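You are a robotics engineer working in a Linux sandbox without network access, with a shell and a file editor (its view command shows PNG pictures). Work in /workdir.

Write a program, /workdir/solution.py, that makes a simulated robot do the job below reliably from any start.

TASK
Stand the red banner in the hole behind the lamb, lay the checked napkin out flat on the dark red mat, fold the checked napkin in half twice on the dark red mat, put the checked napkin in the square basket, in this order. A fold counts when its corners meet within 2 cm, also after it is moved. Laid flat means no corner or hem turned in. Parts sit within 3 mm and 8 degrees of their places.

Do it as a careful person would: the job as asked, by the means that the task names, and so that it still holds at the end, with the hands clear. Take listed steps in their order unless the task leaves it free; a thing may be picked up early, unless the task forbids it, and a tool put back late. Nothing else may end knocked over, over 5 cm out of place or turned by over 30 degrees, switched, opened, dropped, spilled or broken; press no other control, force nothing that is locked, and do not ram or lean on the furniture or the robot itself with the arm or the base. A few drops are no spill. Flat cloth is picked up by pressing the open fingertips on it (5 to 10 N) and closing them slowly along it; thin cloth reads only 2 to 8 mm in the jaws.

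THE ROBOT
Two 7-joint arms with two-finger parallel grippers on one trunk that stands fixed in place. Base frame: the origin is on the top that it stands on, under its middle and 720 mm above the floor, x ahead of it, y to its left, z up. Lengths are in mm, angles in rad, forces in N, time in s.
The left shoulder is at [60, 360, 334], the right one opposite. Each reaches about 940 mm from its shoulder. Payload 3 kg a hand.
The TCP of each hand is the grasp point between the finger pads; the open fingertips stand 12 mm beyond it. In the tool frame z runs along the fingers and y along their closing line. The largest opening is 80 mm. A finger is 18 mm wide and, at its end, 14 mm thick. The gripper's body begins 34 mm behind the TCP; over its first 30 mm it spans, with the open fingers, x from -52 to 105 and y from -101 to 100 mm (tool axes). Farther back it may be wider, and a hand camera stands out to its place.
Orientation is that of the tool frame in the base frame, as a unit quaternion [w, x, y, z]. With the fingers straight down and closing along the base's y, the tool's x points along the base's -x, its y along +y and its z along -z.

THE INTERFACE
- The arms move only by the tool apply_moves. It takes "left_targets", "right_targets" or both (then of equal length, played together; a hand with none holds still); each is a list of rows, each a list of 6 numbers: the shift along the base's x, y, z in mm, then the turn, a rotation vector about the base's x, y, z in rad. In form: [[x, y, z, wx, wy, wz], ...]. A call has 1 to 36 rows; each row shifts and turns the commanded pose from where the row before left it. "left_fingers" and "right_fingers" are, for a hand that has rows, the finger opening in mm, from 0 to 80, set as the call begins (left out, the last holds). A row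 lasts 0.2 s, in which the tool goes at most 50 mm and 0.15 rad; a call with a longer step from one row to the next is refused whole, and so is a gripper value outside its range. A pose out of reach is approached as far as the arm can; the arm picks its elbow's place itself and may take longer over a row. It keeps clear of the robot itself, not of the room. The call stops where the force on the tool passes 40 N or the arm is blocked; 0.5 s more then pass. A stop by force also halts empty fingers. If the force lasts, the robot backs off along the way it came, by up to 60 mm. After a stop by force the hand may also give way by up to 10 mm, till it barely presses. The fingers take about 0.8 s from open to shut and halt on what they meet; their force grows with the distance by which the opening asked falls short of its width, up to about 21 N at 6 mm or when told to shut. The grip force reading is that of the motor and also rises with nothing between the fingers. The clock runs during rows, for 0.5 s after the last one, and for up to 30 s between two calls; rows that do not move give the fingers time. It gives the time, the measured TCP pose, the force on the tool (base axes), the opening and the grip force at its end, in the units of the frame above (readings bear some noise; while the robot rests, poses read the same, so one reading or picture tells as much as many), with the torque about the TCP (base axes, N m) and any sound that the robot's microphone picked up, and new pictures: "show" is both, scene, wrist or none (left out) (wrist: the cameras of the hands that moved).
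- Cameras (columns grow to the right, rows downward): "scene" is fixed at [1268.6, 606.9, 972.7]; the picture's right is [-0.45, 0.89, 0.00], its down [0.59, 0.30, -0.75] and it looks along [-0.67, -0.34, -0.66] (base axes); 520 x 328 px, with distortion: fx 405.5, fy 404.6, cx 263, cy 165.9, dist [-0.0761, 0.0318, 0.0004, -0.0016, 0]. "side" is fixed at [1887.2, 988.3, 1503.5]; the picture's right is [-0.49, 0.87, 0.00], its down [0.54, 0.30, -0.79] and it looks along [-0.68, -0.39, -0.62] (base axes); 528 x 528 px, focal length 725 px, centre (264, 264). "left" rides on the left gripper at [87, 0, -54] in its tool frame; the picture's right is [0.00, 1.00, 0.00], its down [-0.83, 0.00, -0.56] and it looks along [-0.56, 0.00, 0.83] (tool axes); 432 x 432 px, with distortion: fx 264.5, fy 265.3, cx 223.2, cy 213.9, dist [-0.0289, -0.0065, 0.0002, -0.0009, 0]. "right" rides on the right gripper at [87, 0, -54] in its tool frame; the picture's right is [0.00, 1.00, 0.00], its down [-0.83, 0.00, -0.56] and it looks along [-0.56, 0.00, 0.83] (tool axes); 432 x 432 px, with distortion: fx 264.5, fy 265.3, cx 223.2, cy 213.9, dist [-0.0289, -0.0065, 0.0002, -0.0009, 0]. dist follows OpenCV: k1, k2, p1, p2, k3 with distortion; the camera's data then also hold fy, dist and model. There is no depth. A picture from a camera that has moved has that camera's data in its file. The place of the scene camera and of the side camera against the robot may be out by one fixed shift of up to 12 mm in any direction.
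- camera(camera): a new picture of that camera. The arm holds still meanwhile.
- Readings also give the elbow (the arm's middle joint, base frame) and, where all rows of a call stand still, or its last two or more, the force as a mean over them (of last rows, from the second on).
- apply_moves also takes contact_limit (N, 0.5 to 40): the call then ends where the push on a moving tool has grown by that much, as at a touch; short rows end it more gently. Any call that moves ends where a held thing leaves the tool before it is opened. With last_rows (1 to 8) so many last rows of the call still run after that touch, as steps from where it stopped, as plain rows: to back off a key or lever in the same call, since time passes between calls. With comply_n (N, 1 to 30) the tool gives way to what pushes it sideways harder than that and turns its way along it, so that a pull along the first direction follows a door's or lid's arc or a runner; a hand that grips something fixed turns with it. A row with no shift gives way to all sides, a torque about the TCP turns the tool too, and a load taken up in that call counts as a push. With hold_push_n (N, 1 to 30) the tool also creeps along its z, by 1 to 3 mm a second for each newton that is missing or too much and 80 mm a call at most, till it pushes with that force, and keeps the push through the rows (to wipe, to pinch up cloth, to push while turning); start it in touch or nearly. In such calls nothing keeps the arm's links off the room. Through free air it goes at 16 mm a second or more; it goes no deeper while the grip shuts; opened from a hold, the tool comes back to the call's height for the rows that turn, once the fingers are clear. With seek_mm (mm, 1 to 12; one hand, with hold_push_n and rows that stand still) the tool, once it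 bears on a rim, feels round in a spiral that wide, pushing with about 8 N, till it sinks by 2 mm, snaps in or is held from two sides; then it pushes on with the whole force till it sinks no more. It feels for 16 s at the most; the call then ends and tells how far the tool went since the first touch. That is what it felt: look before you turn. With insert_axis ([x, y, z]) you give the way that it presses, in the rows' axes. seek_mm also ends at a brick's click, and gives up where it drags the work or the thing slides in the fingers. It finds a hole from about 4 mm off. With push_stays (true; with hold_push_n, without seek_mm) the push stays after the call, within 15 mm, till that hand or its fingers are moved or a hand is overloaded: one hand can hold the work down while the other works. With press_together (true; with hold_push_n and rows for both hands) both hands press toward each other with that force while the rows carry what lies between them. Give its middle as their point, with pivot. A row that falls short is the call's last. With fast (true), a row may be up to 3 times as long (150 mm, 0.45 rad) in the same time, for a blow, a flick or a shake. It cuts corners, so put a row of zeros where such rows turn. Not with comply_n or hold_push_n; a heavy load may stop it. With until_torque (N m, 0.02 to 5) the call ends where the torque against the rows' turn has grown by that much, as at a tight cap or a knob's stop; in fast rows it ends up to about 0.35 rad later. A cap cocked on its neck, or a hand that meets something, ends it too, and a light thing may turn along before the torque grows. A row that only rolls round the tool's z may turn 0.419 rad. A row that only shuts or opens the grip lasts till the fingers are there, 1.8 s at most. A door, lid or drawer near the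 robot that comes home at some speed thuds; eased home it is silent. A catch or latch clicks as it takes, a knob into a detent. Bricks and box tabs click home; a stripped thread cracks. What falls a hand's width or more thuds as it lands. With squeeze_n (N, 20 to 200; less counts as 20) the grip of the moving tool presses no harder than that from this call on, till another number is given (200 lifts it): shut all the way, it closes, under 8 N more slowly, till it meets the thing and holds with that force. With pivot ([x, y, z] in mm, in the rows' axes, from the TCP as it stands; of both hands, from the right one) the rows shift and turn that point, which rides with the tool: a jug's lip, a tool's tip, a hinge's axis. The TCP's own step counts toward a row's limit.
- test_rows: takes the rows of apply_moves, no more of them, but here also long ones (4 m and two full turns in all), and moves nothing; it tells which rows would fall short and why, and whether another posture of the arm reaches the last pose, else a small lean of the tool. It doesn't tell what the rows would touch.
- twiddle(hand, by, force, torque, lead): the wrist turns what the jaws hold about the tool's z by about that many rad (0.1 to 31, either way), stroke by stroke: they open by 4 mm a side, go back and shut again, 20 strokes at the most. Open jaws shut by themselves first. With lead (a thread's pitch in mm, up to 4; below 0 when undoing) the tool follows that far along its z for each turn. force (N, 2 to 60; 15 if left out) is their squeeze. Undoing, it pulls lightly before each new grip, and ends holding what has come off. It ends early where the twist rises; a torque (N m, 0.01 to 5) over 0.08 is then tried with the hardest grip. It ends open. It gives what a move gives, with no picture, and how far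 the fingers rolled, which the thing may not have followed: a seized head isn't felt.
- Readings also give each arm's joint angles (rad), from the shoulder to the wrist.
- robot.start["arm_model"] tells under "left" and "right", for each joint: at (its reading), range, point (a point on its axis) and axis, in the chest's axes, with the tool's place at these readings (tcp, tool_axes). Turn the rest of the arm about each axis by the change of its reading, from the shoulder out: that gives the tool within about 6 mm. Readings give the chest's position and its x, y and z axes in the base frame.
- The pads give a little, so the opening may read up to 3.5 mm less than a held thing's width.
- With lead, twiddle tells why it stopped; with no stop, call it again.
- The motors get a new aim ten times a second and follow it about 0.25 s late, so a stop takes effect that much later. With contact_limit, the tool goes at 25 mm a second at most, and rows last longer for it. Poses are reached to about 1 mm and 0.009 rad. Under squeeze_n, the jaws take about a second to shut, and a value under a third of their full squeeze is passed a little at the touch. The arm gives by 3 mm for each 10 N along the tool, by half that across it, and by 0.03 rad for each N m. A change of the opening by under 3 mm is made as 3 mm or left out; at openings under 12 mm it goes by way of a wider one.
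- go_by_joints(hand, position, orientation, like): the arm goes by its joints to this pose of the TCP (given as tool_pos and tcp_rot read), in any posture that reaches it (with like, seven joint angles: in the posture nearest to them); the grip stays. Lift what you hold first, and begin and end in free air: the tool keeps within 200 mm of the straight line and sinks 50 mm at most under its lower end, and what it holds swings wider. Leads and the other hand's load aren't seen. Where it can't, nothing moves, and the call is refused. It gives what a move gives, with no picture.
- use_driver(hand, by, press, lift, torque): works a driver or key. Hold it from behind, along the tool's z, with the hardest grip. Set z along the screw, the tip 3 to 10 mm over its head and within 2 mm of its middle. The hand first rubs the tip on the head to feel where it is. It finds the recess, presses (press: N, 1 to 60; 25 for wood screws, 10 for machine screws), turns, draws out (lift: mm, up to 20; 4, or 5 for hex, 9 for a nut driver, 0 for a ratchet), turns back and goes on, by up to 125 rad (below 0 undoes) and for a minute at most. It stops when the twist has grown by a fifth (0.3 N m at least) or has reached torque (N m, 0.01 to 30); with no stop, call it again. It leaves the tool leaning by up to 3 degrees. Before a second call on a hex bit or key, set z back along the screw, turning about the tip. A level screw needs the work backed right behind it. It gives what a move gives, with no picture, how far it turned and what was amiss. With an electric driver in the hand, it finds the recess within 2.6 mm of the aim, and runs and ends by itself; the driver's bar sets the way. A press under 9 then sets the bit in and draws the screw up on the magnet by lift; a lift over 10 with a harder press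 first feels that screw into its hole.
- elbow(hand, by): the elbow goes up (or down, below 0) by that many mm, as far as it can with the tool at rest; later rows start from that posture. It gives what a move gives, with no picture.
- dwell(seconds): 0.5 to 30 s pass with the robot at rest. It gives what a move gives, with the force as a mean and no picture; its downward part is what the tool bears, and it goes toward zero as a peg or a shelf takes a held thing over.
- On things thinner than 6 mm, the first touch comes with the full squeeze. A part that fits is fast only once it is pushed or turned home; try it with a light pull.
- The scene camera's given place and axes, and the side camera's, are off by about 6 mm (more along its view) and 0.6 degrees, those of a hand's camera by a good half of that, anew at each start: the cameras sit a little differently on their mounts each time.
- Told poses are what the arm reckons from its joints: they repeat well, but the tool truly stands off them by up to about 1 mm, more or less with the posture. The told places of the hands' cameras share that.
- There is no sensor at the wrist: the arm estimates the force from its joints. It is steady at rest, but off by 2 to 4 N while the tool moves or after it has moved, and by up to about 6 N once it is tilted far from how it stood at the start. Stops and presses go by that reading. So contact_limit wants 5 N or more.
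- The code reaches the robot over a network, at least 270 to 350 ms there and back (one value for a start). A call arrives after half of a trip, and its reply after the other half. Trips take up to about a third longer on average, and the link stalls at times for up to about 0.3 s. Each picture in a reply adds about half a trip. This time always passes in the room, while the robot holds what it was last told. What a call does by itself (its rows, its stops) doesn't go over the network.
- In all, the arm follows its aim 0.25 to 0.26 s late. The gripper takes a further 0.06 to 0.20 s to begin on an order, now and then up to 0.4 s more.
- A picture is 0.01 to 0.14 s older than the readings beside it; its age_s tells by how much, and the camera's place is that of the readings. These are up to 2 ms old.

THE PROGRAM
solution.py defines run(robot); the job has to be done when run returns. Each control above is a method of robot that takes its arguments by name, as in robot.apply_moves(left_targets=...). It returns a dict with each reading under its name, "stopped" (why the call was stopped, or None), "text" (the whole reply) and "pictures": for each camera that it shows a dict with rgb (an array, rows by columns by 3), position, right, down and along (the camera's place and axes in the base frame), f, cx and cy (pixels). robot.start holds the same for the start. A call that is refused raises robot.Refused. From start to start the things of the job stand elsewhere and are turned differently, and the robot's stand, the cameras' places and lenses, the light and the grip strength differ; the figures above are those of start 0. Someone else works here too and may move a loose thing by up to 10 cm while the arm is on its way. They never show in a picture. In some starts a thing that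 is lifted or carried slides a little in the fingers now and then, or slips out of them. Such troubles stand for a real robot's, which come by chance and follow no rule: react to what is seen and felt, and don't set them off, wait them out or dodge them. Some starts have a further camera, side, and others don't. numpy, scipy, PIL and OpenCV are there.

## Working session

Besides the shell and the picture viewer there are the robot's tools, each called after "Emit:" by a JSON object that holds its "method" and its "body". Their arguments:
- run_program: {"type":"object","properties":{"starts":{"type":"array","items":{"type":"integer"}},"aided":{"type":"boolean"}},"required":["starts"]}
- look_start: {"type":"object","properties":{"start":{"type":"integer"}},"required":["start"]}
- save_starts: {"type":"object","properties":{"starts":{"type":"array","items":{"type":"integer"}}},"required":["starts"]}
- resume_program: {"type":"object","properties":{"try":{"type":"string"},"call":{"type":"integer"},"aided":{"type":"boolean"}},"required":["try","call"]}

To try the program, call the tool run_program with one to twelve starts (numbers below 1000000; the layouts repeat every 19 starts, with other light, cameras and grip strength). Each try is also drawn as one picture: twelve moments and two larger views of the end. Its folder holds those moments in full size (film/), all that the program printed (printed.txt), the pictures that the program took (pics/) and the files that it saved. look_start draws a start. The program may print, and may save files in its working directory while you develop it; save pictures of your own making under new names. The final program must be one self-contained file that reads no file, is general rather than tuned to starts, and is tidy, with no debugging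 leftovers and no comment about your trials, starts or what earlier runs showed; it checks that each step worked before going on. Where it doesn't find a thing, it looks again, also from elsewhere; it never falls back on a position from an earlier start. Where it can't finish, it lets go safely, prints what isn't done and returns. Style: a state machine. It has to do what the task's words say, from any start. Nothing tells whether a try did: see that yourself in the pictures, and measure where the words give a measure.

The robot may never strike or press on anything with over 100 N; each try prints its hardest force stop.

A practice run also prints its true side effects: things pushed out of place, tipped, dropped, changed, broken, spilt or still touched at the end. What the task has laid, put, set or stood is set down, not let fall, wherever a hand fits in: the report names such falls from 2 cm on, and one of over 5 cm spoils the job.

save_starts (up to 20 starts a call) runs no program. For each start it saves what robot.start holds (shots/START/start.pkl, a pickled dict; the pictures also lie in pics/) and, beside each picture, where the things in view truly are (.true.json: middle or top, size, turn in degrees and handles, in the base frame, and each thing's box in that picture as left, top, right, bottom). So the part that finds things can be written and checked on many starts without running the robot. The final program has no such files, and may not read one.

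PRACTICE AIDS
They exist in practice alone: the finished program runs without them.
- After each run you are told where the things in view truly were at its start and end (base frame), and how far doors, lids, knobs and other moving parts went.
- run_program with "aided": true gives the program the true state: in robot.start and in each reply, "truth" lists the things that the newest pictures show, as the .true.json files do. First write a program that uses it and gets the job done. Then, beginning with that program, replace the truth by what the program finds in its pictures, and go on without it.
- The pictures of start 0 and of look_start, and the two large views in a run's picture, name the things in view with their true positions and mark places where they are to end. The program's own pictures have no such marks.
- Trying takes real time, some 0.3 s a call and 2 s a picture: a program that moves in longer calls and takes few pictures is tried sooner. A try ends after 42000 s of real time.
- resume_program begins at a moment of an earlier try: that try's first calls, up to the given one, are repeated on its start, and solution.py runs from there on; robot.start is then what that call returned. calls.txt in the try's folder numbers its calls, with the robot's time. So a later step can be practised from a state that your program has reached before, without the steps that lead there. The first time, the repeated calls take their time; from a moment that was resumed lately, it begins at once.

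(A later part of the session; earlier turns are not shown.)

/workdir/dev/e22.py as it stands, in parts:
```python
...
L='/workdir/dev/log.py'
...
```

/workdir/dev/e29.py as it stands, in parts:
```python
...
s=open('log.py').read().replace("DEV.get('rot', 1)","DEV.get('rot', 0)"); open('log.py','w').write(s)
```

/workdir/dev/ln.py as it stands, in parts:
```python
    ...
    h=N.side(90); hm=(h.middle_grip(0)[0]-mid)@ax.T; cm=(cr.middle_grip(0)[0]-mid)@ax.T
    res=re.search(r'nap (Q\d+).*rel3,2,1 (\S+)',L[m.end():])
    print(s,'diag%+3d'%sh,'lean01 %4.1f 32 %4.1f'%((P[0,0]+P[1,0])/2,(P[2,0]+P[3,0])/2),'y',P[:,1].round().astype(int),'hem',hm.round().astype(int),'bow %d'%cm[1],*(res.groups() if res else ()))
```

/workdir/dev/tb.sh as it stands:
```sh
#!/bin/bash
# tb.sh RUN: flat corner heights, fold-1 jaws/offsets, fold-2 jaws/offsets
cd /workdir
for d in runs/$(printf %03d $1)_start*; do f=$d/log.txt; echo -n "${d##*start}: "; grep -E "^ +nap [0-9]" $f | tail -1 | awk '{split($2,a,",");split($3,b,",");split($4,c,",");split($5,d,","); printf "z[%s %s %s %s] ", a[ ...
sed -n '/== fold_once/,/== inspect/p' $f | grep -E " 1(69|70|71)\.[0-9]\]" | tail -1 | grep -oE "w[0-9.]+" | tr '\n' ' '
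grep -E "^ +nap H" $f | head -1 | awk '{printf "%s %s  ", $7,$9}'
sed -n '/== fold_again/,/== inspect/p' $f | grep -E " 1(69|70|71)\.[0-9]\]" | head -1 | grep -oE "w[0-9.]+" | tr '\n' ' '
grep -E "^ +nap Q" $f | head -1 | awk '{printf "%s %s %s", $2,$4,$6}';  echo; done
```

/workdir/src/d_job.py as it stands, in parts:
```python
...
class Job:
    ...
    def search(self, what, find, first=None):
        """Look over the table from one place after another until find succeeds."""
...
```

Emit:
{"method": "run_program", "body": {"starts": [222,223,224,225,226,227,228,229], "aided": true}}

```text
start 222: the program ran to its end; ended at 458 s after 142 calls; force stops 0; side effects: none; picture: runs/130_start222/film.png
truly, at the start (base frame, mm): plaster lamb middle [285.0, 226.0, 40.0], turned -171.0 degrees; easter banner middle [445.0, 206.0, 73.0], turned -69.0 degrees; checked napkin middle [599.0, 322.0, 11.0], its own corners [[504.0, 440.0, 1.0], [507.0, 224.0, 1.0], [690.0, 192.0, 1.0], [683.0, 427.0, 1.0]], 48% lying open; dark red mat top [447.0, -157.0, 4.0], turned -90.0 degrees; square basket top [361.0, 413.0, 5.0], turned -90.0 degrees; square basket middle [361.0, 413.0, 15.0], turned -90.0 degrees; dark red mat middle [447.0, -157.0, 2.0], turned -90.0 degrees; white egg middle [546.0, 742.0, 71.0], turned 0.0 degrees; banner block middle [435.0, 232.0, 12.0], turned -69.0 degrees; white egg middle [494.0, 794.0, 71.0], turned 0.0 degrees
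truly, at the end (base frame, mm): plaster lamb middle [286.0, 226.0, 40.0], turned -171.0 degrees; easter banner middle [355.0, 222.0, 71.0], turned -24.0 degrees; checked napkin middle [353.0, 418.0, 9.0], its own corners [[282.0, 343.0, 15.0], [295.0, 339.0, 9.0], [295.0, 342.0, 9.0], [287.0, 344.0, 12.0]], 27% lying open; dark red mat top [447.0, -157.0, 4.0], turned -90.0 degrees; square basket top [359.0, 412.0, 5.0], turned -89.0 degrees; square basket middle [359.0, 412.0, 15.0], turned -89.0 degrees; banner block middle [436.0, 232.0, 12.0], turned -69.0 degrees; small t-shirt middle [369.0, -584.0, 52.0], its own corners (two of the hem, then the upper outer ends) [[479.0, -559.0, 55.0], [476.0, -634.0, 49.0], [397.0, -651.0, 51.0], [400.0, -521.0, 52.0]], the middle of its top edge [480.0, -582.0, 51.0], 29% lying open; folded t-shirt middle [376.0, -582.0, 31.0], turned -89.0 degrees; folded t-shirt middle [387.0, -589.0, 10.0], turned -91.0 degrees; dye bowl middle [290.0, 750.0, 80.0], turned 0.0 degrees; dark red mat middle [447.0, -157.0, 2.0], turned -90.0 degrees
{on:-2} find plan [0.48] fetc [0.78] spre [1.00] smoo [1.00] fold [0.52/6,11] fold Ur [0.28/23(-4,-9,0)(-11,-20,1)(-6,-16,2)] s21=0.28/23 s2=0.27/10 nip_ [0.27/10] brin [0.27/10] g2.2= g1.6= draw [0.25/24(1,-9,-1)(-5,-21,-3)(-4,-23,-2)] s19=0.25/24 s12=0.27/14 nip_ [0.27/14] retu Ul [0.27/15(1,-5,-3)(-1,-13,-6)(-4,-13,-6)] t=457 real 853

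start 223: the program ran to its end; ended at 419 s after 129 calls; force stops 0; side effects: none; picture: runs/130_start223/film.png
truly, at the start (base frame, mm): plaster lamb middle [251.0, 217.0, 40.0], turned -159.0 degrees; easter banner middle [406.0, 202.0, 73.0], turned -100.0 degrees; checked napkin middle [599.0, 322.0, 11.0], its own corners [[504.0, 440.0, 1.0], [507.0, 224.0, 1.0], [690.0, 192.0, 1.0], [683.0, 427.0, 1.0]], 48% lying open; dark red mat top [420.0, -154.0, 4.0], turned -91.0 degrees; square basket top [361.0, 413.0, 5.0], turned -90.0 degrees; dark red mat middle [420.0, -154.0, 2.0], turned -91.0 degrees; square basket middle [361.0, 413.0, 15.0], turned -90.0 degrees; white egg middle [546.0, 742.0, 71.0], turned 0.0 degrees; banner block middle [411.0, 229.0, 12.0], turned -100.0 degrees; white egg middle [494.0, 794.0, 71.0], turned 0.0 degrees; dye bowl middle [290.0, 750.0, 80.0], turned 0.0 degrees; boiled egg tray middle [520.0, 820.0, 50.0], turned 90.0 degrees
truly, at the end (base frame, mm): plaster lamb middle [251.0, 217.0, 40.0], turned -159.0 degrees; easter banner middle [315.0, 217.0, 71.0], turned -37.0 degrees; checked napkin middle [360.0, 424.0, 12.0], its own corners [[302.0, 340.0, 6.0], [302.0, 343.0, 9.0], [303.0, 340.0, 8.0], [310.0, 342.0, 7.0]], 24% lying open; dark red mat top [420.0, -154.0, 4.0], turned -91.0 degrees; square basket top [358.0, 414.0, 5.0], turned -90.0 degrees; square basket middle [358.0, 414.0, 15.0], turned -90.0 degrees; banner block middle [409.0, 228.0, 12.0], turned -99.0 degrees; small t-shirt middle [369.0, -584.0, 52.0], its own corners (two of the hem, then the upper outer ends) [[479.0, -559.0, 55.0], [476.0, -634.0, 49.0], [397.0, -651.0, 51.0], [400.0, -521.0, 52.0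]], the middle of its top edge [480.0, -582.0, 51.0], 29% lying open; folded t-shirt middle [376.0, -582.0, 31.0], turned -89.0 degrees; folded t-shirt middle [387.0, -589.0, 10.0], turned -91.0 degrees; white egg middle [546.0, 742.0, 71.0], turned 0.0 degrees; dye bowl middle [290.0, 750.0, 80.0], turned 0.0 degrees; white egg middle [494.0, 794.0, 71.0], turned 0.0 degrees
{on:6} find plan [0.48] fetc [0.75] spre [0.99] smoo [1.00] fold [0.52/5,11] fold [0.29/17(-6,-4,0)(-11,12,0)(-8,13,1)] s0=0.29/17 nip_ [0.29/17] brin [0.29/17] g1.9= g2.2= draw Ul Ur [0.24/8(2,-8,1)(0,-1,2)(4,-1,3)] s0=0.24/8 nip_ [0.24/8] retu [0.24/8(2,-8,1)(0,-1,2)(3,0,3)] t=419 real 787

start 224: the program ran to its end; ended at 467 s after 156 calls; force stops 0; side effects: none; picture: runs/130_start224/film.png
truly, at the start (base frame, mm): plaster lamb middle [286.0, 211.0, 40.0], turned -159.0 degrees; easter banner middle [460.0, 209.0, 73.0], turned -105.0 degrees; checked napkin middle [599.0, 322.0, 11.0], its own corners [[504.0, 440.0, 1.0], [507.0, 224.0, 1.0], [690.0, 192.0, 1.0], [683.0, 427.0, 1.0]], 48% lying open; dark red mat top [432.0, -155.0, 4.0], turned -90.0 degrees; square basket top [361.0, 413.0, 5.0], turned -90.0 degrees; square basket middle [361.0, 413.0, 15.0], turned -90.0 degrees; banner block middle [467.0, 235.0, 12.0], turned -105.0 degrees; dark red mat middle [432.0, -155.0, 2.0], turned -90.0 degrees; white egg middle [546.0, 742.0, 71.0], turned 0.0 degrees; dye bowl middle [290.0, 750.0, 80.0], turned 0.0 degrees
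truly, at the end (base frame, mm): plaster lamb middle [286.0, 212.0, 40.0], turned -158.0 degrees; easter banner middle [353.0, 219.0, 71.0], turned -21.0 degrees; checked napkin middle [461.0, -63.0, 8.0], its own corners [[310.0, -2.0, 5.0], [317.0, -6.0, 7.0], [599.0, 1.0, 6.0], [601.0, 2.0, 5.0]], 46% lying open; dark red mat top [432.0, -155.0, 4.0], turned -90.0 degrees; square basket top [361.0, 413.0, 5.0], turned -90.0 degrees; dark red mat middle [432.0, -155.0, 2.0], turned -90.0 degrees; small t-shirt middle [369.0, -584.0, 52.0], its own corners (two of the hem, then the upper outer ends) [[479.0, -559.0, 55.0], [476.0, -634.0, 49.0], [397.0, -651.0, 51.0], [400.0, -521.0, 52.0]], the middle of its top edge [480.0, -582.0, 51.0], 29% lying open; folded t-shirt middle [376.0, -582.0, 31.0], turned -89.0 degrees; folded t-shirt middle [387.0, -589.0, 10.0], turned -91.0 degrees; banner block middle [467.0, 234.0, 12.0], turned -105.0 degrees
fold_again: the left hand holds no cloth
fold_again: the left hand holds no cloth
fold_again: the left hand holds no cloth
{on:-2} find plan [0.48] fetc [0.72] spre [0.99] smoo [1.00] fold [0.55/26,48] fold [0.53/35,51(18,48,0)(-206,246,0)(-180,223,1)] fold [0.48/40,52(25,45,0)(-196,234,0)(-163,210,1)] spre Ul Ur [0.98] smoo [0.99] fold [0.52/5,7] fold Ul [0.46/2,8(209,-203,0)(206,-202,1)(2,-8,2)] t=466 real 839

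start 225: the program ran to its end; ended at 424 s after 130 calls; force stops 0; side effects: none; picture: runs/130_start225/film.png
truly, at the start (base frame, mm): plaster lamb middle [229.0, 228.0, 40.0], turned -163.0 degrees; easter banner middle [341.0, 224.0, 73.0], turned -95.0 degrees; checked napkin middle [599.0, 322.0, 11.0], its own corners [[504.0, 440.0, 1.0], [507.0, 224.0, 1.0], [690.0, 192.0, 1.0], [683.0, 427.0, 1.0]], 48% lying open; dark red mat top [404.0, -149.0, 4.0], turned -91.0 degrees; square basket top [361.0, 413.0, 5.0], turned -90.0 degrees; square basket middle [361.0, 413.0, 15.0], turned -90.0 degrees; white egg middle [546.0, 742.0, 71.0], turned 0.0 degrees; dye bowl middle [290.0, 750.0, 80.0], turned 0.0 degrees; dark red mat middle [404.0, -149.0, 2.0], turned -91.0 degrees; banner block middle [343.0, 251.0, 12.0], turned -95.0 degrees; white egg middle [494.0, 794.0, 71.0], turned 0.0 degrees; boiled egg tray middle [520.0, 820.0, 50.0], turned 90.0 degrees; white egg middle [546.0, 846.0, 71.0], turned 0.0 degrees
truly, at the end (base frame, mm): plaster lamb middle [228.0, 228.0, 40.0], turned -163.0 degrees; easter banner middle [294.0, 227.0, 71.0], turned -32.0 degrees; checked napkin middle [384.0, 427.0, 12.0], its own corners [[355.0, 337.0, 7.0], [310.0, 356.0, 7.0], [312.0, 340.0, 6.0], [343.0, 350.0, 6.0]], 27% lying open; dark red mat top [404.0, -149.0, 4.0], turned -91.0 degrees; square basket top [363.0, 411.0, 5.0], turned -90.0 degrees; square basket middle [363.0, 411.0, 15.0], turned -90.0 degrees; banner block middle [341.0, 251.0, 12.0], turned -93.0 degrees; small t-shirt middle [369.0, -584.0, 52.0], its own corners (two of the hem, then the upper outer ends) [[479.0, -559.0, 55.0], [476.0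, -634.0, 49.0], [397.0, -651.0, 51.0], [400.0, -521.0, 52.0]], the middle of its top edge [480.0, -582.0, 51.0], 29% lying open; folded t-shirt middle [376.0, -582.0, 31.0], turned -89.0 degrees; white egg middle [546.0, 742.0, 71.0], turned 0.0 degrees; dye bowl middle [290.0, 750.0, 80.0], turned 0.0 degrees; white egg middle [494.0, 794.0, 71.0], turned 0.0 degrees
{on:6} find plan Ul [0.48] fetc [0.72] spre [1.00] smoo [1.00] fold [0.52/5,10] fold [0.29/51(16,16,0)(14,42,0)(30,41,2)] s0=0.29/51 nip_ [0.29/51] brin [0.29/51] g1.8= g3.4= draw Ur [0.27/48(13,11,0)(6,42,0)(22,43,1)] s0=0.27/48 nip_ [0.27/48] retu [0.27/49(13,12,-1)(3,43,-1)(19,45,0)] t=424 real 839

start 226: the program ran to its end; ended at 468 s after 150 calls; force stops 0; side effects: none; picture: runs/130_start226/film.png
truly, at the start (base frame, mm): plaster lamb middle [267.0, 217.0, 40.0], turned -179.0 degrees; easter banner middle [392.0, 206.0, 73.0], turned -73.0 degrees; checked napkin middle [599.0, 322.0, 11.0], its own corners [[504.0, 440.0, 1.0], [507.0, 224.0, 1.0], [690.0, 192.0, 1.0], [683.0, 427.0, 1.0]], 48% lying open; dark red mat top [424.0, -152.0, 4.0], turned -92.0 degrees; square basket top [361.0, 413.0, 5.0], turned -90.0 degrees; square basket middle [361.0, 413.0, 15.0], turned -90.0 degrees; banner block middle [383.0, 232.0, 12.0], turned -73.0 degrees; white egg middle [546.0, 742.0, 71.0], turned 0.0 degrees; dark red mat middle [424.0, -152.0, 2.0], turned -92.0 degrees
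truly, at the end (base frame, mm): plaster lamb middle [267.0, 216.0, 40.0], turned -179.0 degrees; easter banner middle [336.0, 204.0, 71.0], turned -28.0 degrees; checked napkin middle [370.0, 417.0, 11.0], its own corners [[298.0, 341.0, 6.0], [310.0, 338.0, 9.0], [311.0, 339.0, 8.0], [304.0, 341.0, 7.0]], 27% lying open; dark red mat top [424.0, -152.0, 4.0], turned -92.0 degrees; square basket top [362.0, 413.0, 5.0], turned -90.0 degrees; square basket middle [362.0, 413.0, 15.0], turned -90.0 degrees; banner block middle [384.0, 231.0, 12.0], turned -73.0 degrees; small t-shirt middle [369.0, -584.0, 52.0], its own corners (two of the hem, then the upper outer ends) [[479.0, -559.0, 55.0], [476.0, -634.0, 49.0], [397.0, -651.0, 51.0], [400.0, -521.0, 52.0]], the middle of its top edge [480.0, -582.0, 51.0], 29% lying open; folded t-shirt middle [376.0, -582.0, 31.0], turned -89.0 degrees; folded t-shirt middle [387.0, -589.0, 10.0], turned -91.0 degrees; white egg middle [546.0, 742.0, 71.0], turned 0.0 degrees; dye bowl middle [290.0, 750.0, 80.0], turned 0.0 degrees; white egg middle [494.0, 794.0, 71.0], turned 0.0 degrees
bring_basket: stopped in row 12 (left hand): the held thing left the tool
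return_basket: stopped in row 14 (left hand): the held thing left the tool
{on:-2} find plan [0.48] fetc [0.74] spre [0.99] smoo [1.00] fold [0.52/7,11] fold [0.28/16(-4,-4,0)(-8,-13,3)(-4,-9,3)] s0=0.28/16 nip_ [0.28/16] brin [0.28/16] brin [0.28/16] g2.2= g2.0= draw Ul Ur [0.27/12(1,-6,1)(-2,-12,2)(-3,-11,3)] s0=0.27/12 nip_ [0.27/12] retu [0.27/13(1,-6,1)(1,-13,2)(1,-12,3)] retu [0.27/13(0,-6,1)(-2,-13,2)(-3,-12,3)] t=468 real 840

start 227: the program ran to its end; ended at 418 s after 129 calls; force stops 0; side effects: none; picture: runs/130_start227/film.png
truly, at the start (base frame, mm): plaster lamb middle [271.0, 226.0, 40.0], turned 153.0 degrees; easter banner middle [408.0, 218.0, 73.0], turned -81.0 degrees; checked napkin middle [599.0, 322.0, 11.0], its own corners [[504.0, 440.0, 1.0], [507.0, 224.0, 1.0], [690.0, 192.0, 1.0], [683.0, 427.0, 1.0]], 48% lying open; dark red mat top [406.0, -148.0, 4.0], turned -91.0 degrees; square basket top [361.0, 413.0, 5.0], turned -90.0 degrees; square basket middle [361.0, 413.0, 15.0], turned -90.0 degrees; white egg middle [546.0, 742.0, 71.0], turned 0.0 degrees; banner block middle [404.0, 245.0, 12.0], turned -81.0 degrees; dark red mat middle [406.0, -148.0, 2.0], turned -91.0 degrees; white egg middle [494.0, 794.0, 71.0], turned 0.0 degrees; dye bowl middle [290.0, 750.0, 80.0], turned 0.0 degrees; boiled egg tray middle [520.0, 820.0, 50.0], turned 90.0 degrees; white egg middle [546.0, 846.0, 71.0], turned 0.0 degrees
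truly, at the end (base frame, mm): plaster lamb middle [270.0, 226.0, 40.0], turned 153.0 degrees; easter banner middle [334.0, 195.0, 71.0], turned -23.0 degrees; checked napkin middle [368.0, 429.0, 10.0], its own corners [[301.0, 340.0, 6.0], [321.0, 346.0, 10.0], [323.0, 343.0, 7.0], [310.0, 343.0, 7.0]], 27% lying open; dark red mat top [406.0, -148.0, 4.0], turned -91.0 degrees; square basket top [356.0, 418.0, 5.0], turned -90.0 degrees; square basket middle [356.0, 418.0, 15.0], turned -90.0 degrees; banner block middle [406.0, 243.0, 12.0], turned -83.0 degrees; small t-shirt middle [369.0, -584.0, 52.0], its own corners (two of the hem, then the upper outer ends) [[479.0, -559.0, 55.0], [476.0, -634.0, 49.0], [397.0, -651.0, 51.0], [400.0, -521.0, 52.0]], the middle of its top edge [480.0, -582.0, 51.0], 29% lying open; folded t-shirt middle [376.0, -582.0, 31.0], turned -89.0 degrees; folded t-shirt middle [387.0, -589.0, 10.0], turned -91.0 degrees; white egg middle [546.0, 742.0, 71.0], turned 0.0 degrees; dye bowl middle [290.0, 750.0, 80.0], turned 0.0 degrees; white egg middle [494.0, 794.0, 71.0], turned 0.0 degrees; boiled egg tray middle [520.0, 820.0, 50.0], turned 90.0 degrees
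{on:6} find plan [0.48] fetc [0.78] spre [1.00] smoo [1.00] fold [0.51/6,11] fold [0.28/19(0,-7,1)(-6,-18,1)(-3,-16,4)] s0=0.28/19 nip_ [0.28/19] brin [0.28/19] g1.8= g2.6= draw Ul Ur [0.27/22(3,-8,1)(2,-22,1)(6,-20,4)] s0=0.27/22 nip_ [0.27/22] retu [0.27/22(3,-9,1)(3,-22,1)(6,-20,4)] t=418 real 831

start 228: the program ran to its end; ended at 539 s after 179 calls; force stops 0; side effects: napkin basket was pushed out of place; picture: runs/130_start228/film.png
truly, at the start (base frame, mm): plaster lamb middle [226.0, 230.0, 40.0], turned 152.0 degrees; easter banner middle [435.0, 214.0, 73.0], turned -84.0 degrees; checked napkin middle [599.0, 322.0, 11.0], its own corners [[504.0, 440.0, 1.0], [507.0, 224.0, 1.0], [690.0, 192.0, 1.0], [683.0, 427.0, 1.0]], 48% lying open; dark red mat top [447.0, -151.0, 4.0], turned -90.0 degrees; square basket top [361.0, 413.0, 5.0], turned -90.0 degrees; square basket middle [361.0, 413.0, 15.0], turned -90.0 degrees; white egg middle [546.0, 742.0, 71.0], turned 0.0 degrees; dye bowl middle [290.0, 750.0, 80.0], turned 0.0 degrees; white egg middle [494.0, 794.0, 71.0], turned 0.0 degrees; banner block middle [432.0, 241.0, 12.0], turned -84.0 degrees; boiled egg tray middle [520.0, 820.0, 50.0], turned 90.0 degrees; dark red mat middle [447.0, -151.0, 2.0], turned -90.0 degrees; white egg middle [546.0, 846.0, 71.0], turned 0.0 degrees
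truly, at the end (base frame, mm): plaster lamb middle [226.0, 231.0, 40.0], turned 152.0 degrees; easter banner middle [288.0, 194.0, 71.0], turned -36.0 degrees; checked napkin middle [446.0, -126.0, 8.0], its own corners [[348.0, -117.0, 6.0], [350.0, -122.0, 20.0], [349.0, -126.0, 8.0], [349.0, -125.0, 8.0]], 27% lying open; dark red mat top [447.0, -151.0, 4.0], turned -90.0 degrees; square basket top [613.0, 42.0, 9.0], turned -137.0 degrees; dark red mat middle [447.0, -151.0, 2.0], turned -90.0 degrees; square basket middle [613.0, 42.0, 19.0], turned -137.0 degrees; small t-shirt middle [369.0, -584.0, 52.0], its own corners (two of the hem, then the upper outer ends) [[479.0, -559.0, 55.0], [476.0, -634.0, 49.0], [397.0, -651.0, 51.0], [400.0, -521.0, 52.0]], the middle of its top edge [480.0, -582.0, 51.0], 29% lying open; folded t-shirt middle [376.0, -582.0, 31.0], turned -89.0 degrees; folded t-shirt middle [387.0, -589.0, 10.0], turned -91.0 degrees; banner block middle [431.0, 241.0, 12.0], turned -84.0 degrees
draw_into_basket: the left hand holds no cloth
draw_into_basket: the left hand holds no cloth
draw_into_basket: the left hand holds no cloth
draw_into_basket: the left hand holds no cloth
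draw_into_basket: the left hand holds no cloth
Giving up: draw_into_basket does not succeed.
Not done: put the napkin in the basket.
{on:-2} find plan [0.48] fetc [0.79] spre [1.00] smoo [1.00] fold [0.53/10,10] fold [0.28/24(-4,-8,0)(-11,-22,1)(-6,-21,10)] s22=0.28/24 s7=0.27/14 nip_ [0.27/14] brin [0.27/14] g0.0= draw Ur [0.27/15(-6,-6,2)(-6,-6,2)(-3,-4,14)] g0.0= draw [0.27/15(-5,-6,2)(-6,-7,2)(-2,-5,14)] g0.0= draw [0.27/15(-5,-6,2)(-6,-7,2)(-2,-5,14)] g0.0= draw [0.27/15(-5,-6,2)(-6,-7,2)(-2,-5,14)] g0.0= draw Ul [0.27/15(-5,-6,2)(-6,-7,2)(-2,-5,14)] t=539 real 874

start 229: the program ran to its end; ended at 448 s after 135 calls; force stops 0; side effects: none; picture: runs/130_start229/film.png
truly, at the start (base frame, mm): plaster lamb middle [292.0, 217.0, 40.0], turned 162.0 degrees; easter banner middle [437.0, 200.0, 73.0], turned -83.0 degrees; checked napkin middle [599.0, 322.0, 11.0], its own corners [[504.0, 440.0, 1.0], [507.0, 224.0, 1.0], [690.0, 192.0, 1.0], [683.0, 427.0, 1.0]], 48% lying open; dark red mat top [414.0, -150.0, 4.0], turned -90.0 degrees; square basket top [361.0, 413.0, 5.0], turned -90.0 degrees; square basket middle [361.0, 413.0, 15.0], turned -90.0 degrees; dark red mat middle [414.0, -150.0, 2.0], turned -90.0 degrees; banner block middle [433.0, 227.0, 12.0], turned -83.0 degrees; white egg middle [546.0, 742.0, 71.0], turned 0.0 degrees; dye bowl middle [290.0, 750.0, 80.0], turned 0.0 degrees
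truly, at the end (base frame, mm): plaster lamb middle [292.0, 217.0, 40.0], turned 162.0 degrees; easter banner middle [358.0, 189.0, 71.0], turned -29.0 degrees; checked napkin middle [369.0, 431.0, 9.0], its own corners [[306.0, 345.0, 9.0], [315.0, 347.0, 16.0], [318.0, 346.0, 15.0], [319.0, 345.0, 7.0]], 26% lying open; dark red mat top [414.0, -150.0, 4.0], turned -90.0 degrees; square basket top [358.0, 417.0, 5.0], turned -90.0 degrees; square basket middle [358.0, 417.0, 15.0], turned -90.0 degrees; banner block middle [433.0, 227.0, 12.0], turned -83.0 degrees; small t-shirt middle [369.0, -584.0, 52.0], its own corners (two of the hem, then the upper outer ends) [[479.0, -559.0, 55.0], [476.0, -634.0, 49.0], [397.0, -651.0, 51.0], [400.0, -521.0, 52.0]], the middle of its top edge [480.0, -582.0, 51.0], 29% lying open; folded t-shirt middle [376.0, -582.0, 31.0], turned -89.0 degrees; folded t-shirt middle [387.0, -589.0, 10.0], turned -91.0 degrees; white egg middle [546.0, 742.0, 71.0], turned 0.0 degrees; dye bowl middle [290.0, 750.0, 80.0], turned 0.0 degrees; white egg middle [494.0, 794.0, 71.0], turned 0.0 degrees
{on:6} find plan [0.48] fetc [0.71] spre [1.00] smoo [1.00] fold [0.52/9,10] fold [0.27/19(-8,-17,0)(-11,-11,3)(-4,-9,12)] s15=0.27/19 s0=0.26/18 nip_ [0.26/18] brin [0.26/18] g2.5= g3.1= draw Ur [0.25/14(-1,-13,-2)(-1,-12,6)(0,-10,7)] s0=0.25/14 nip_ [0.25/14] retu Ul [0.26/13(0,-13,-2)(1,-12,6)(2,-9,7)] t=448 real 902
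```

```bash
cd /workdir/dev; ./tb.sh 130; python3 iv.py 130:224,225,228,227 170 2:9
```

```text
222: z[5 5 7 5] w1.8 w1.8 (-7,-8,0) (-5,-4,0)  w3.0 w1.8 Q22 top33 (-4,-9,0)(-11,-20,1)(-6,-16,2)
223: z[5 5 5 5] w1.9 w1.9 (-8,-7,0) (-3,-4,-1)  w2.2 w1.9 Q17 top23 (-6,-4,0)(-11,12,0)(-8,13,1)
224: z[5 7 6 5] w2.0 w2.0 (-30,38,0) (-26,-1,-1)  
225: z[5 5 5 5] w1.9 w1.9 (-7,-7,0) (-3,-4,-1)  w1.9 w1.4 Q50 top29 (16,16,0)(14,42,0)(30,41,2)
226: z[5 5 5 5] w2.0 w2.0 (-8,-7,0) (-5,-5,-1)  w3.4 w1.7 Q15 top29 (-4,-4,0)(-8,-13,3)(-4,-9,3)
227: z[5 5 13 5] w2.0 w2.2 (-9,-7,0) (-3,-5,-2)  w2.4 w1.8 Q18 top24 (0,-7,1)(-6,-18,1)(-3,-16,4)
228: z[5 15 5 5] w1.9 w2.2 (-7,-7,0) (-5,-3,-8)  w2.2 w1.6 Q24 top22 (-4,-8,0)(-11,-22,1)(-6,-21,10)
229: z[5 13 5 5] w2.2 w2.2 (-7,-7,0) (-6,-1,-7)  w2.7 w2.2 Q18 top26 (-8,-17,0)(-11,-11,3)(-4,-9,12)
```

View /workdir/tmp/m.png

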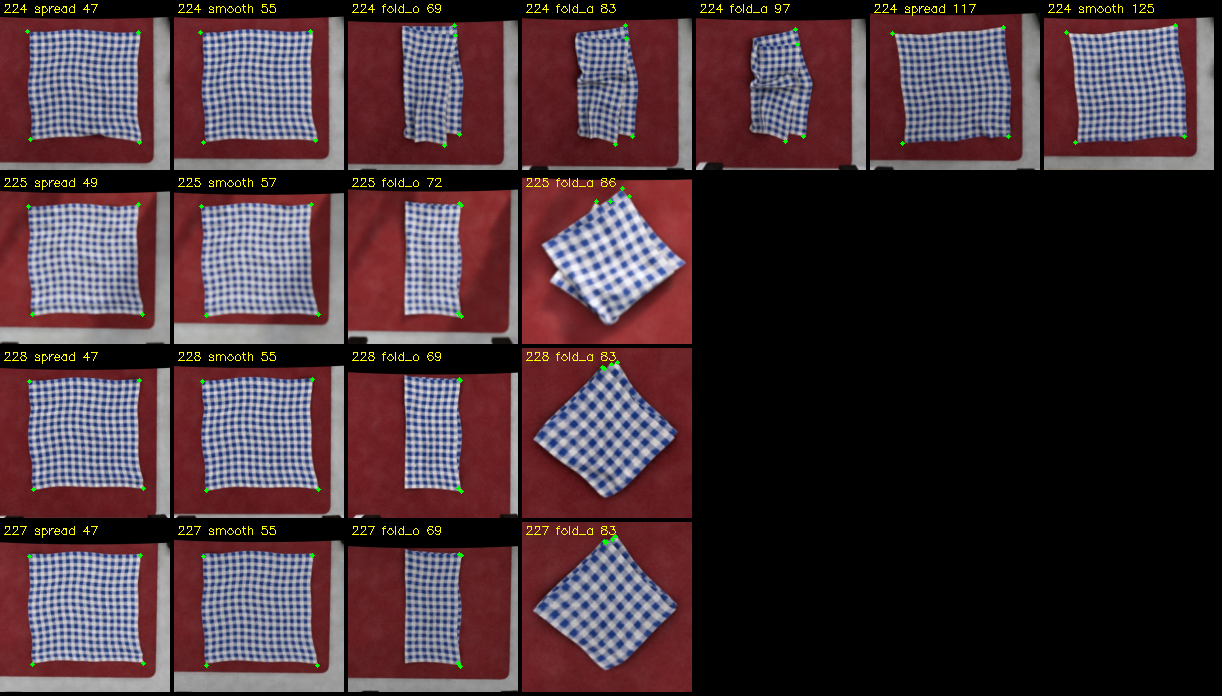

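```bash
cd /workdir; sed -n '/== smooth_napkin after call 4/,/== fold_again after call 8/p' runs/130_start224/log.txt | cut -c1-170 | grep -vE "^  #(5[0-3]|5[67]|7[01]) " | head -48; echo; sed -n '/== fold_again/,/== nip/p' runs/130_start225/log.txt | cut -c1-170 | head -16
```

```text
== smooth_napkin after call 47
  #48 t143 l [644.3, 105.5, 199.2] F[-1, 1, -2] w30.4 j0.4 
  #49 t147 r [637.9, -165.1, 200.1] F[1, 0, 1] w30.2 j-0.2 
== inspect_napkin after call 53
  #54 t162 r [519.1, -479.2, 299.6] F[1, -1, 0] w30.2 j-0.5 
  #55 t166 l [545.0, -35.9, 309.6] F[1, 2, -1] w79.9 j0.3 
      nap 641,114,5 344,101,5 348,-198,5 645,-189,5 top11 open1.00 d01,23,03,12,02,13=[297, 297, 303, 299, 428, 418]
   seen share 0.959 box [302. 310.] sides [(303, 8, 91), (299, 13, 73), (298, 8, 85), (293, 7, 94)] corners [[642.0, -184.0], [641.0, 119.0], [342.0, 105.0], [349.0, -192
== fold_once after call 55
  #58 t178 l [352.4, -44.2, 50.8] F[2, 0, 0] w43.0 j0.2 | r [624.1, -32.4, 51.5] F[0, 0, 0] w43.4 j-0.0 
  #59 t182 l [352.5, -44.1, 17.0] F[0, 1, 2] w43.0 j0.2 | r [623.7, -32.0, 17.7] F[-1, -1, 4] w43.4 j-0.0 
  #60 t188 l [352.8, -44.2, 17.1] F[1, 0, 3] w2.2 j0.2 | r [623.8, -32.0, 17.8] F[-1, 0, 3] w1.6 j-0.0 
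  #61 t190 l [352.4, -43.7, 33.5] F[2, 0, -2] w2.2 j0.2 | r [623.5, -32.1, 33.3] F[0, 1, 0] w1.6 j-0.0 
  #62 t192 l [351.9, -43.4, 169.9] F[2, 2, -2] w2.2 j0.4 | r [623.3, -33.1, 170.1] F[0, 0, 0] w1.6 j-0.0 
  #63 t196 l [328.2, 109.9, 170.1] F[3, 1, -3] w2.2 j0.3 | r [600.8, 109.7, 169.6] F[0, -1, 0] w1.6 j-0.0 
  #64 t202 l [328.6, -114.2, 21.8] F[3, 0, -1] w2.2 j0.2 | r [601.3, -114.9, 22.2] F[-2, 1, 1] w1.6 j-0.0 
  #65 t203 l [327.6, -119.0, 21.8] F[2, 1, -2] w15.1 j0.2 | r [600.7, -120.3, 22.1] F[0, 1, 0] w15.7 j-0.0 
  #66 t204 l [328.3, -125.0, 21.4] F[1, 1, -3] w28.3 j0.2 | r [600.9, -124.9, 22.3] F[0, 1, 0] w27.5 j-0.0 
  #67 t206 l [328.0, -124.5, 200.1] F[0, 0, 0] w28.3 j0.4 | r [600.8, -125.1, 199.4] F[1, 0, 0] w27.5 j-0.1 
== inspect_napkin after call 67
  #68 t213 r [517.9, -481.2, 298.8] F[1, 0, 1] w27.5 j-0.4 
  #69 t216 l [531.0, -34.2, 290.3] F[0, 2, -1] w79.7 j0.3 
      nap H c0=638,-9,5 c1=340,19,6 top24 3-0 (-30,38,0) 2-1 (-26,-1,-1)
   seen share 0.524 box [323. 163.] sides [(158, 26, 96), (294, 11, 82), (147, 2, 89), (298, 7, 90)] corners [[613.0, -123.0], [608.0, 35.0], [314.0, 22.0], [315.0, -125.
== fold_again after call 69
  #72 t227 l [457.7, 32.8, 49.1] F[0, 0, 0] w45.7 j0.6 | r [460.5, -92.1, 48.3] F[0, 0, 1] w45.5 j-0.2 
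  #73 t230 l [459.4, 32.7, 18.9] F[1, 0, -2] w45.7 j0.6 | r [462.8, -91.5, 20.2] F[-1, 1, 6] w45.5 j-0.2 
  #74 t237 l [459.3, 32.6, 19.0] F[0, 0, -2] w0.0 j0.6 | r [462.9, -91.4, 20.2] F[-2, 1, 7] w2.0 j-0.2 
  #75 t239 l [458.9, 33.1, 34.2] F[1, 0, -2] w0.0 j0.6 | r [462.3, -92.0, 33.9] F[0, 1, 1] w2.0 j-0.2 
  #76 t240 l [459.0, 33.1, 34.2] F[1, 0, -2] w0.0 j0.6 | r [462.4, -92.1, 33.9] F[0, 1, 1] w2.0 j-0.2 
  #77 t241 l [459.0, 33.1, 34.1] F[1, 0, -2] w43.7 j0.6 | r [462.4, -92.0, 33.8] F[0, 1, 1] w44.5 j-0.2 
  #78 t242 l [458.6, 33.2, 90.4] F[2, 0, -3] w43.7 j0.6 | r [462.7, -92.9, 90.8] F[0, 1, 0] w44.5 j-0.2 
  #79 t244 l [459.0, 33.4, 90.1] F[2, 0, -3] w79.7 j0.6 | r [462.5, -92.5, 90.3] F[0, 1, 0] w79.9 j-0.2 
  #80 t246 l [458.9, 33.6, 200.6] F[0, 0, -2] w79.7 j0.5 | r [462.5, -92.2, 200.5] F[0, 2, 0] w79.9 j-0.3 
== inspect_napkin after call 80
  #81 t250 r [519.4, -480.1, 300.6] F[0, 0, 0] w79.9 j-0.4 
  #82 t254 l [541.1, -41.0, 248.6] F[0, 1, 0] w79.7 j0.3 
      nap H c0=629,-21,5 c1=344,10,6 top36 3-0 (-21,47,0) 2-1 (-35,-3,-1)
  #83 t256 l [520.4, -43.6, 290.0] F[1, 1, -2] w79.7 j0.3 
   seen share 0.498 box [316. 167.] sides [(155, 20, 89), (300, 19, 83), (139, 3, 89), (277, 14, 102)] corners [[605.0, -124.0], [608.0, 31.0], [309.0, 11.0], [328.0, -12
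== fold_again after call 83

== fold_again after call 72
  #73 t228 l [470.4, 10.4, 200.1] F[-2, 0, 0] w46.1 j0.4 
  #74 t233 r [477.1, -112.9, 199.2] F[0, 0, -2] w46.1 j-0.3 
  #75 t235 l [470.6, 10.8, 50.1] F[-1, 0, 0] w46.1 j0.5 | r [477.1, -112.8, 49.1] F[-1, -1, -2] w46.1 j-0.2 
  #76 t238 l [470.8, 9.9, 20.2] F[-1, -1, 5] w46.1 j0.5 | r [477.9, -113.6, 20.2] F[-2, 0, 5] w46.1 j-0.1 
  #77 t241 l [471.7, 10.0, 20.2] F[-4, 2, 12] w1.9 j0.5 | r [478.8, -113.9, 20.5] F[0, 0, 4] w1.4 j-0.1 
  #78 t243 l [470.9, 9.5, 34.5] F[-2, -1, 0] w1.9 j0.5 | r [477.1, -113.5, 34.2] F[-1, 0, -3] w1.4 j-0.1 
  #79 t245 l [470.8, 9.9, 170.5] F[-1, -1, 0] w1.9 j0.4 | r [477.5, -113.4, 170.2] F[-1, -2, -3] w1.4 j-0.3 
  #80 t250 l [285.6, -195.5, 170.7] F[0, 0, 1] w1.9 j-0.3 | r [374.1, -283.9, 170.2] F[1, 1, -2] w1.4 j-0.5 
  #81 t256 l [445.7, -36.7, 22.2] F[-1, -1, 2] w1.9 j-0.1 | r [533.9, -124.1, 22.7] F[-2, 2, -1] w1.4 j-0.3 
  #82 t257 l [448.9, -32.0, 22.2] F[-1, -2, 1] w14.9 j-0.1 | r [537.6, -121.1, 22.8] F[-1, 1, -3] w14.6 j-0.3 
  #83 t259 l [452.6, -29.2, 22.3] F[0, 0, 1] w27.8 j-0.1 | r [541.1, -117.4, 22.3] F[-1, 0, -2] w27.5 j-0.3 
  #84 t261 l [452.5, -29.0, 200.0] F[1, 1, 0] w27.8 j0.3 | r [540.9, -117.5, 200.7] F[0, 0, -2] w27.5 j-0.4 
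== inspect_napkin after call 84
  #85 t266 r [520.2, -478.6, 300.7] F[1, 0, -2] w27.5 j-0.6 
  #86 t270 l [510.1, -126.2, 211.6] F[-3, -1, 0] w80.0 j0.3 
```

```bash
cd /workdir; cat > dev/all2.py <<'EOF'
# all2.py: every first fold 2 of whole runs: parameters, jaws, result
import glob,re,sys
for d in sorted(glob.glob('/workdir/runs/*_start*')):
    n=int(d.split('/')[-1][:3])
    if n<int(sys.argv[1]): continue
    try: L=open(d+'/log.txt').read()
    except: continue
    if '== fold_once' not in L or '== fold_again' not in L: continue
    par=re.search('PARS (.*)',L); a=L[L.index('== fold_once'):L.index('== fold_again')]; b=L[L.index('== fold_again'):]
    h=re.findall(r'3-0 (\S+) 2-1 (\S+)',a); bx=re.findall(r'share (\S+) box \[(.*?)\] sides (\[.*?\])',a)
    j=re.search(r'l \[[^\]]*1(?:69|70|71)\.\d\].*?w([\d.]+).*?w([\d.]+)',b); b=b[:b.find('seen share')+200]
    q=re.search(r'nap (Q\d+).*rel3,2,1 (\S+)',b); bx2=re.findall(r'share (\S+) box \[(.*?)\] sides (\[.*?\])',b)
    f=lambda x:'%s %s b%d'%(x[0][1:],x[1].replace('.',''),max(s[1] for s in eval(x[2])))
    print(d.split('/')[-1].replace('_start',':'),par and par[1] or '',''.join(h[-1]) if h else '-',f(bx[-1]),'|',j and j[1],j and j[2],q and q[1],q and q[2],f(bx2[0]) if bx2 else '')
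EOF
python3 dev/all2.py 90
```

```text
095:182 {ir:22,on:6,seq:CEB} (-5,-7,-1)(-2,-2,-1) .495 311 158 b7 | 3.1 1.9 Q23 (-7,-18,1) .252 158 168 b17
095:184 {ir:22,on:4,seq:BCE} (-5,-8,0)(-3,-1,-2) .495 311 156 b6 | 2.8 2.2 Q17 (-3,-7,1) .260 157 163 b9
095:188 {ir:22,on:6,seq:CEB} (-6,-7,0)(-5,-2,0) .494 312 155 b5 | 2.3 2.0 Q14 (-4,-9,1) .256 159 158 b10
101:190 {bite:8} (-10,-6,0)(-6,-5,-7) .498 313 154 b8 | 2.2 1.7 Q29 (-9,-13,0) .273 160 175 b15
101:191 {bite:14} (-8,-7,0)(-5,-3,-7) .494 312 154 b7 | 2.3 1.7 Q29 (-10,-13,0) .264 158 170 b18
101:192 {bite:8,mt:0} (-9,-6,0)(-4,-1,0) .494 313 154 b5 | 2.6 1.9 Q27 (-8,-13,0) .270 158 175 b18
101:193 {bite:8} (-8,-7,0)(-3,-6,-1) .495 313 155 b7 | 2.7 1.7 Q13 (-1,-5,1) .261 157 160 b8
101:194 {bite:14} (-7,-6,0)(-4,-1,0) .495 312 156 b5 | 2.3 2.0 Q13 (-5,-13,0) .255 158 158 b10
101:195 {bite:8,mt:0} (-12,4,0)(-14,-6,0) .477 318 152 b19 | 2.3 1.7 Q22 (10,15,0) .256 158 157 b12
106:196 {low:0} (-7,-7,0)(-6,-2,-1) .497 311 156 b5 | 2.8 2.0 Q16 (-6,-15,0) .256 159 162 b10
106:197 {low:1} (-7,-6,0)(-7,0,-11) .493 312 156 b6 | 2.7 1.9 Q16 (-6,-14,0) .257 160 154 b10
106:198 {low:0} (-8,-5,0)(-5,-2,-4) .496 311 155 b5 | 3.0 2.0 Q20 (-6,-9,0) .265 161 168 b11
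106:199 {low:1} (-7,-8,0)(-1,-7,-1) .494 312 154 b6 | 4.2 1.9 Q20 (0,-6,1) .258 159 159 b9
106:200 {low:0} (-6,-8,0)(-5,-3,-8) .495 312 155 b6 | 2.2 1.8 Q20 (-6,-6,0) .256 156 163 b10
106:201 {low:1} (-11,-4,0)(-4,-5,0) .495 313 154 b7 | 2.9 2.4 Q17 (-2,-10,1) .261 161 156 b4
106:202 {low:0} (-8,-6,0)(-4,-5,-4) .491 312 154 b8 | 2.2 1.9 Q13 (-2,-5,0) .256 160 156 b9
106:204 {low:0} (-9,-7,0)(-4,-3,0) .492 312 154 b6 | 2.7 1.9 Q22 (-5,-9,0) .265 160 166 b12
106:205 {low:1} (-7,-8,0)(-6,-3,-9) .496 312 154 b6 | 2.3 1.8 Q21 (-4,-8,0) .265 159 168 b10
106:206 {low:0} (-7,-7,0)(-4,-2,0) .491 311 155 b6 | 4.2 1.9 None None .491 310 155 b6
106:207 {low:1} (-9,-7,0)(-4,-5,-5) .497 312 155 b7 | 2.2 1.8 Q25 (-6,-10,0) .260 157 165 b17
112:208  (-9,-7,0)(-5,-2,-7) .495 312 155 b6 | 2.4 1.6 Q20 (-6,-2,0)(-16,13,0)(-11,11,7) .251 157 151 b11
112:209  (-3,-16,0)(-5,-2,-4) .491 312 154 b13 | 2.7 1.9 Q22 (-6,-15,1)(-9,8,0)(-4,3,9) .261 161 154 b6
112:210  (-17,14,0)(-18,-6,1) .491 321 154 b22 | 2.1 1.7 Q46 (9,30,0)(1,28,2)(23,40,0) .254 166 152 b15
112:211  (-9,-5,0)(-4,-5,0) .496 312 155 b7 | 2.4 1.8 Q18 (-6,-11,0)(-15,6,0)(-10,6,1) .258 161 151 b9
112:212  (-3,-13,0)(-9,1,-18) .488 311 155 b10 | 2.4 1.8 Q21 (-6,-6,0)(-13,11,0)(-5,4,19) .259 162 152 b9
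112:213  (-8,-7,0)(-8,-1,-11) .492 312 154 b6 | 3.1 2.0 Q24 (-4,-10,1)(-8,-9,3)(12,-1,15) .262 164 154 b10
112:214  (-9,-7,0)(-10,-1,-6) .500 312 156 b5 | 2.4 3.3 Q17 (-5,-13,1)(-16,-1,2)(-6,-1,9) .263 155 161 b4
112:215  (-7,-7,0)(-3,-2,-3) .490 310 154 b5 | 1.9 1.9 Q70 (-7,62,0)(-13,69,1)(-15,45,4) .249 155 163 b19
123:216 {rot:1} - .489 315 154 b8 | 2.2 1.8 Q60 (-32,-5,0)(-33,-28,1)(-41,-44,2) .273 163 177 b29
123:217 {rot:1,on:-1} - .492 315 155 b8 | 2.6 1.7 Q41 (-28,-11,0)(-28,-30,1)(-25,-26,1) .271 162 176 b26
123:218 {rot:0} (-5,-7,0)(-1,-3,0) .493 312 154 b6 | 4.0 2.2 Q28 (-7,-17,0)(-9,-26,6)(-5,-19,5) .270 159 171 b15
123:219 {rot:1} - .493 314 155 b8 | 2.9 1.9 Q32 (-32,-8,0)(-5,-4,2)(-15,-9,2) .270 172 153 b8
123:220 {rot:1,on:-1} - .494 316 154 b7 | 1.9 1.9 None None .424 290 165 b27
123:221 {rot:0} (-9,-6,0)(-4,-2,-1) .492 311 155 b6 | 2.2 1.9 Q22 (-8,-12,0)(-15,-16,3)(-9,-13,3) .262 159 161 b15
130:222 {on:-2} (-7,-8,0)(-5,-4,0) .497 311 155 b7 | 3.0 1.8 Q22 (-4,-9,0)(-11,-20,1)(-6,-16,2) .261 163 156 b14
130:223 {on:6} (-8,-7,0)(-3,-4,-1) .498 313 155 b6 | 2.2 1.9 Q17 (-6,-4,0)(-11,12,0)(-8,13,1) .266 167 157 b8
130:224 {on:-2} (-30,38,0)(-26,-1,-1) .524 323 163 b26 | 2.0 2.0 None None .498 316 167 b20
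130:225 {on:6} (-7,-7,0)(-3,-4,-1) .493 311 154 b7 | 1.9 1.4 Q50 (16,16,0)(14,42,0)(30,41,2) .266 162 175 b24
130:226 {on:-2} (-8,-7,0)(-5,-5,-1) .497 312 154 b7 | 3.4 1.7 Q15 (-4,-4,0)(-8,-13,3)(-4,-9,3) .260 156 163 b10
130:227 {on:6} (-9,-7,0)(-3,-5,-2) .491 311 154 b7 | 2.4 1.8 Q18 (0,-7,1)(-6,-18,1)(-3,-16,4) .263 156 170 b8
130:228 {on:-2} (-7,-7,0)(-5,-3,-8) .494 312 155 b6 | 2.2 1.6 Q24 (-4,-8,0)(-11,-22,1)(-6,-21,10) .266 156 172 b12
130:229 {on:6} (-7,-7,0)(-6,-1,-7) .492 311 154 b6 | 2.7 2.2 Q18 (-8,-17,0)(-11,-11,3)(-4,-9,12) .259 161 157 b10
```

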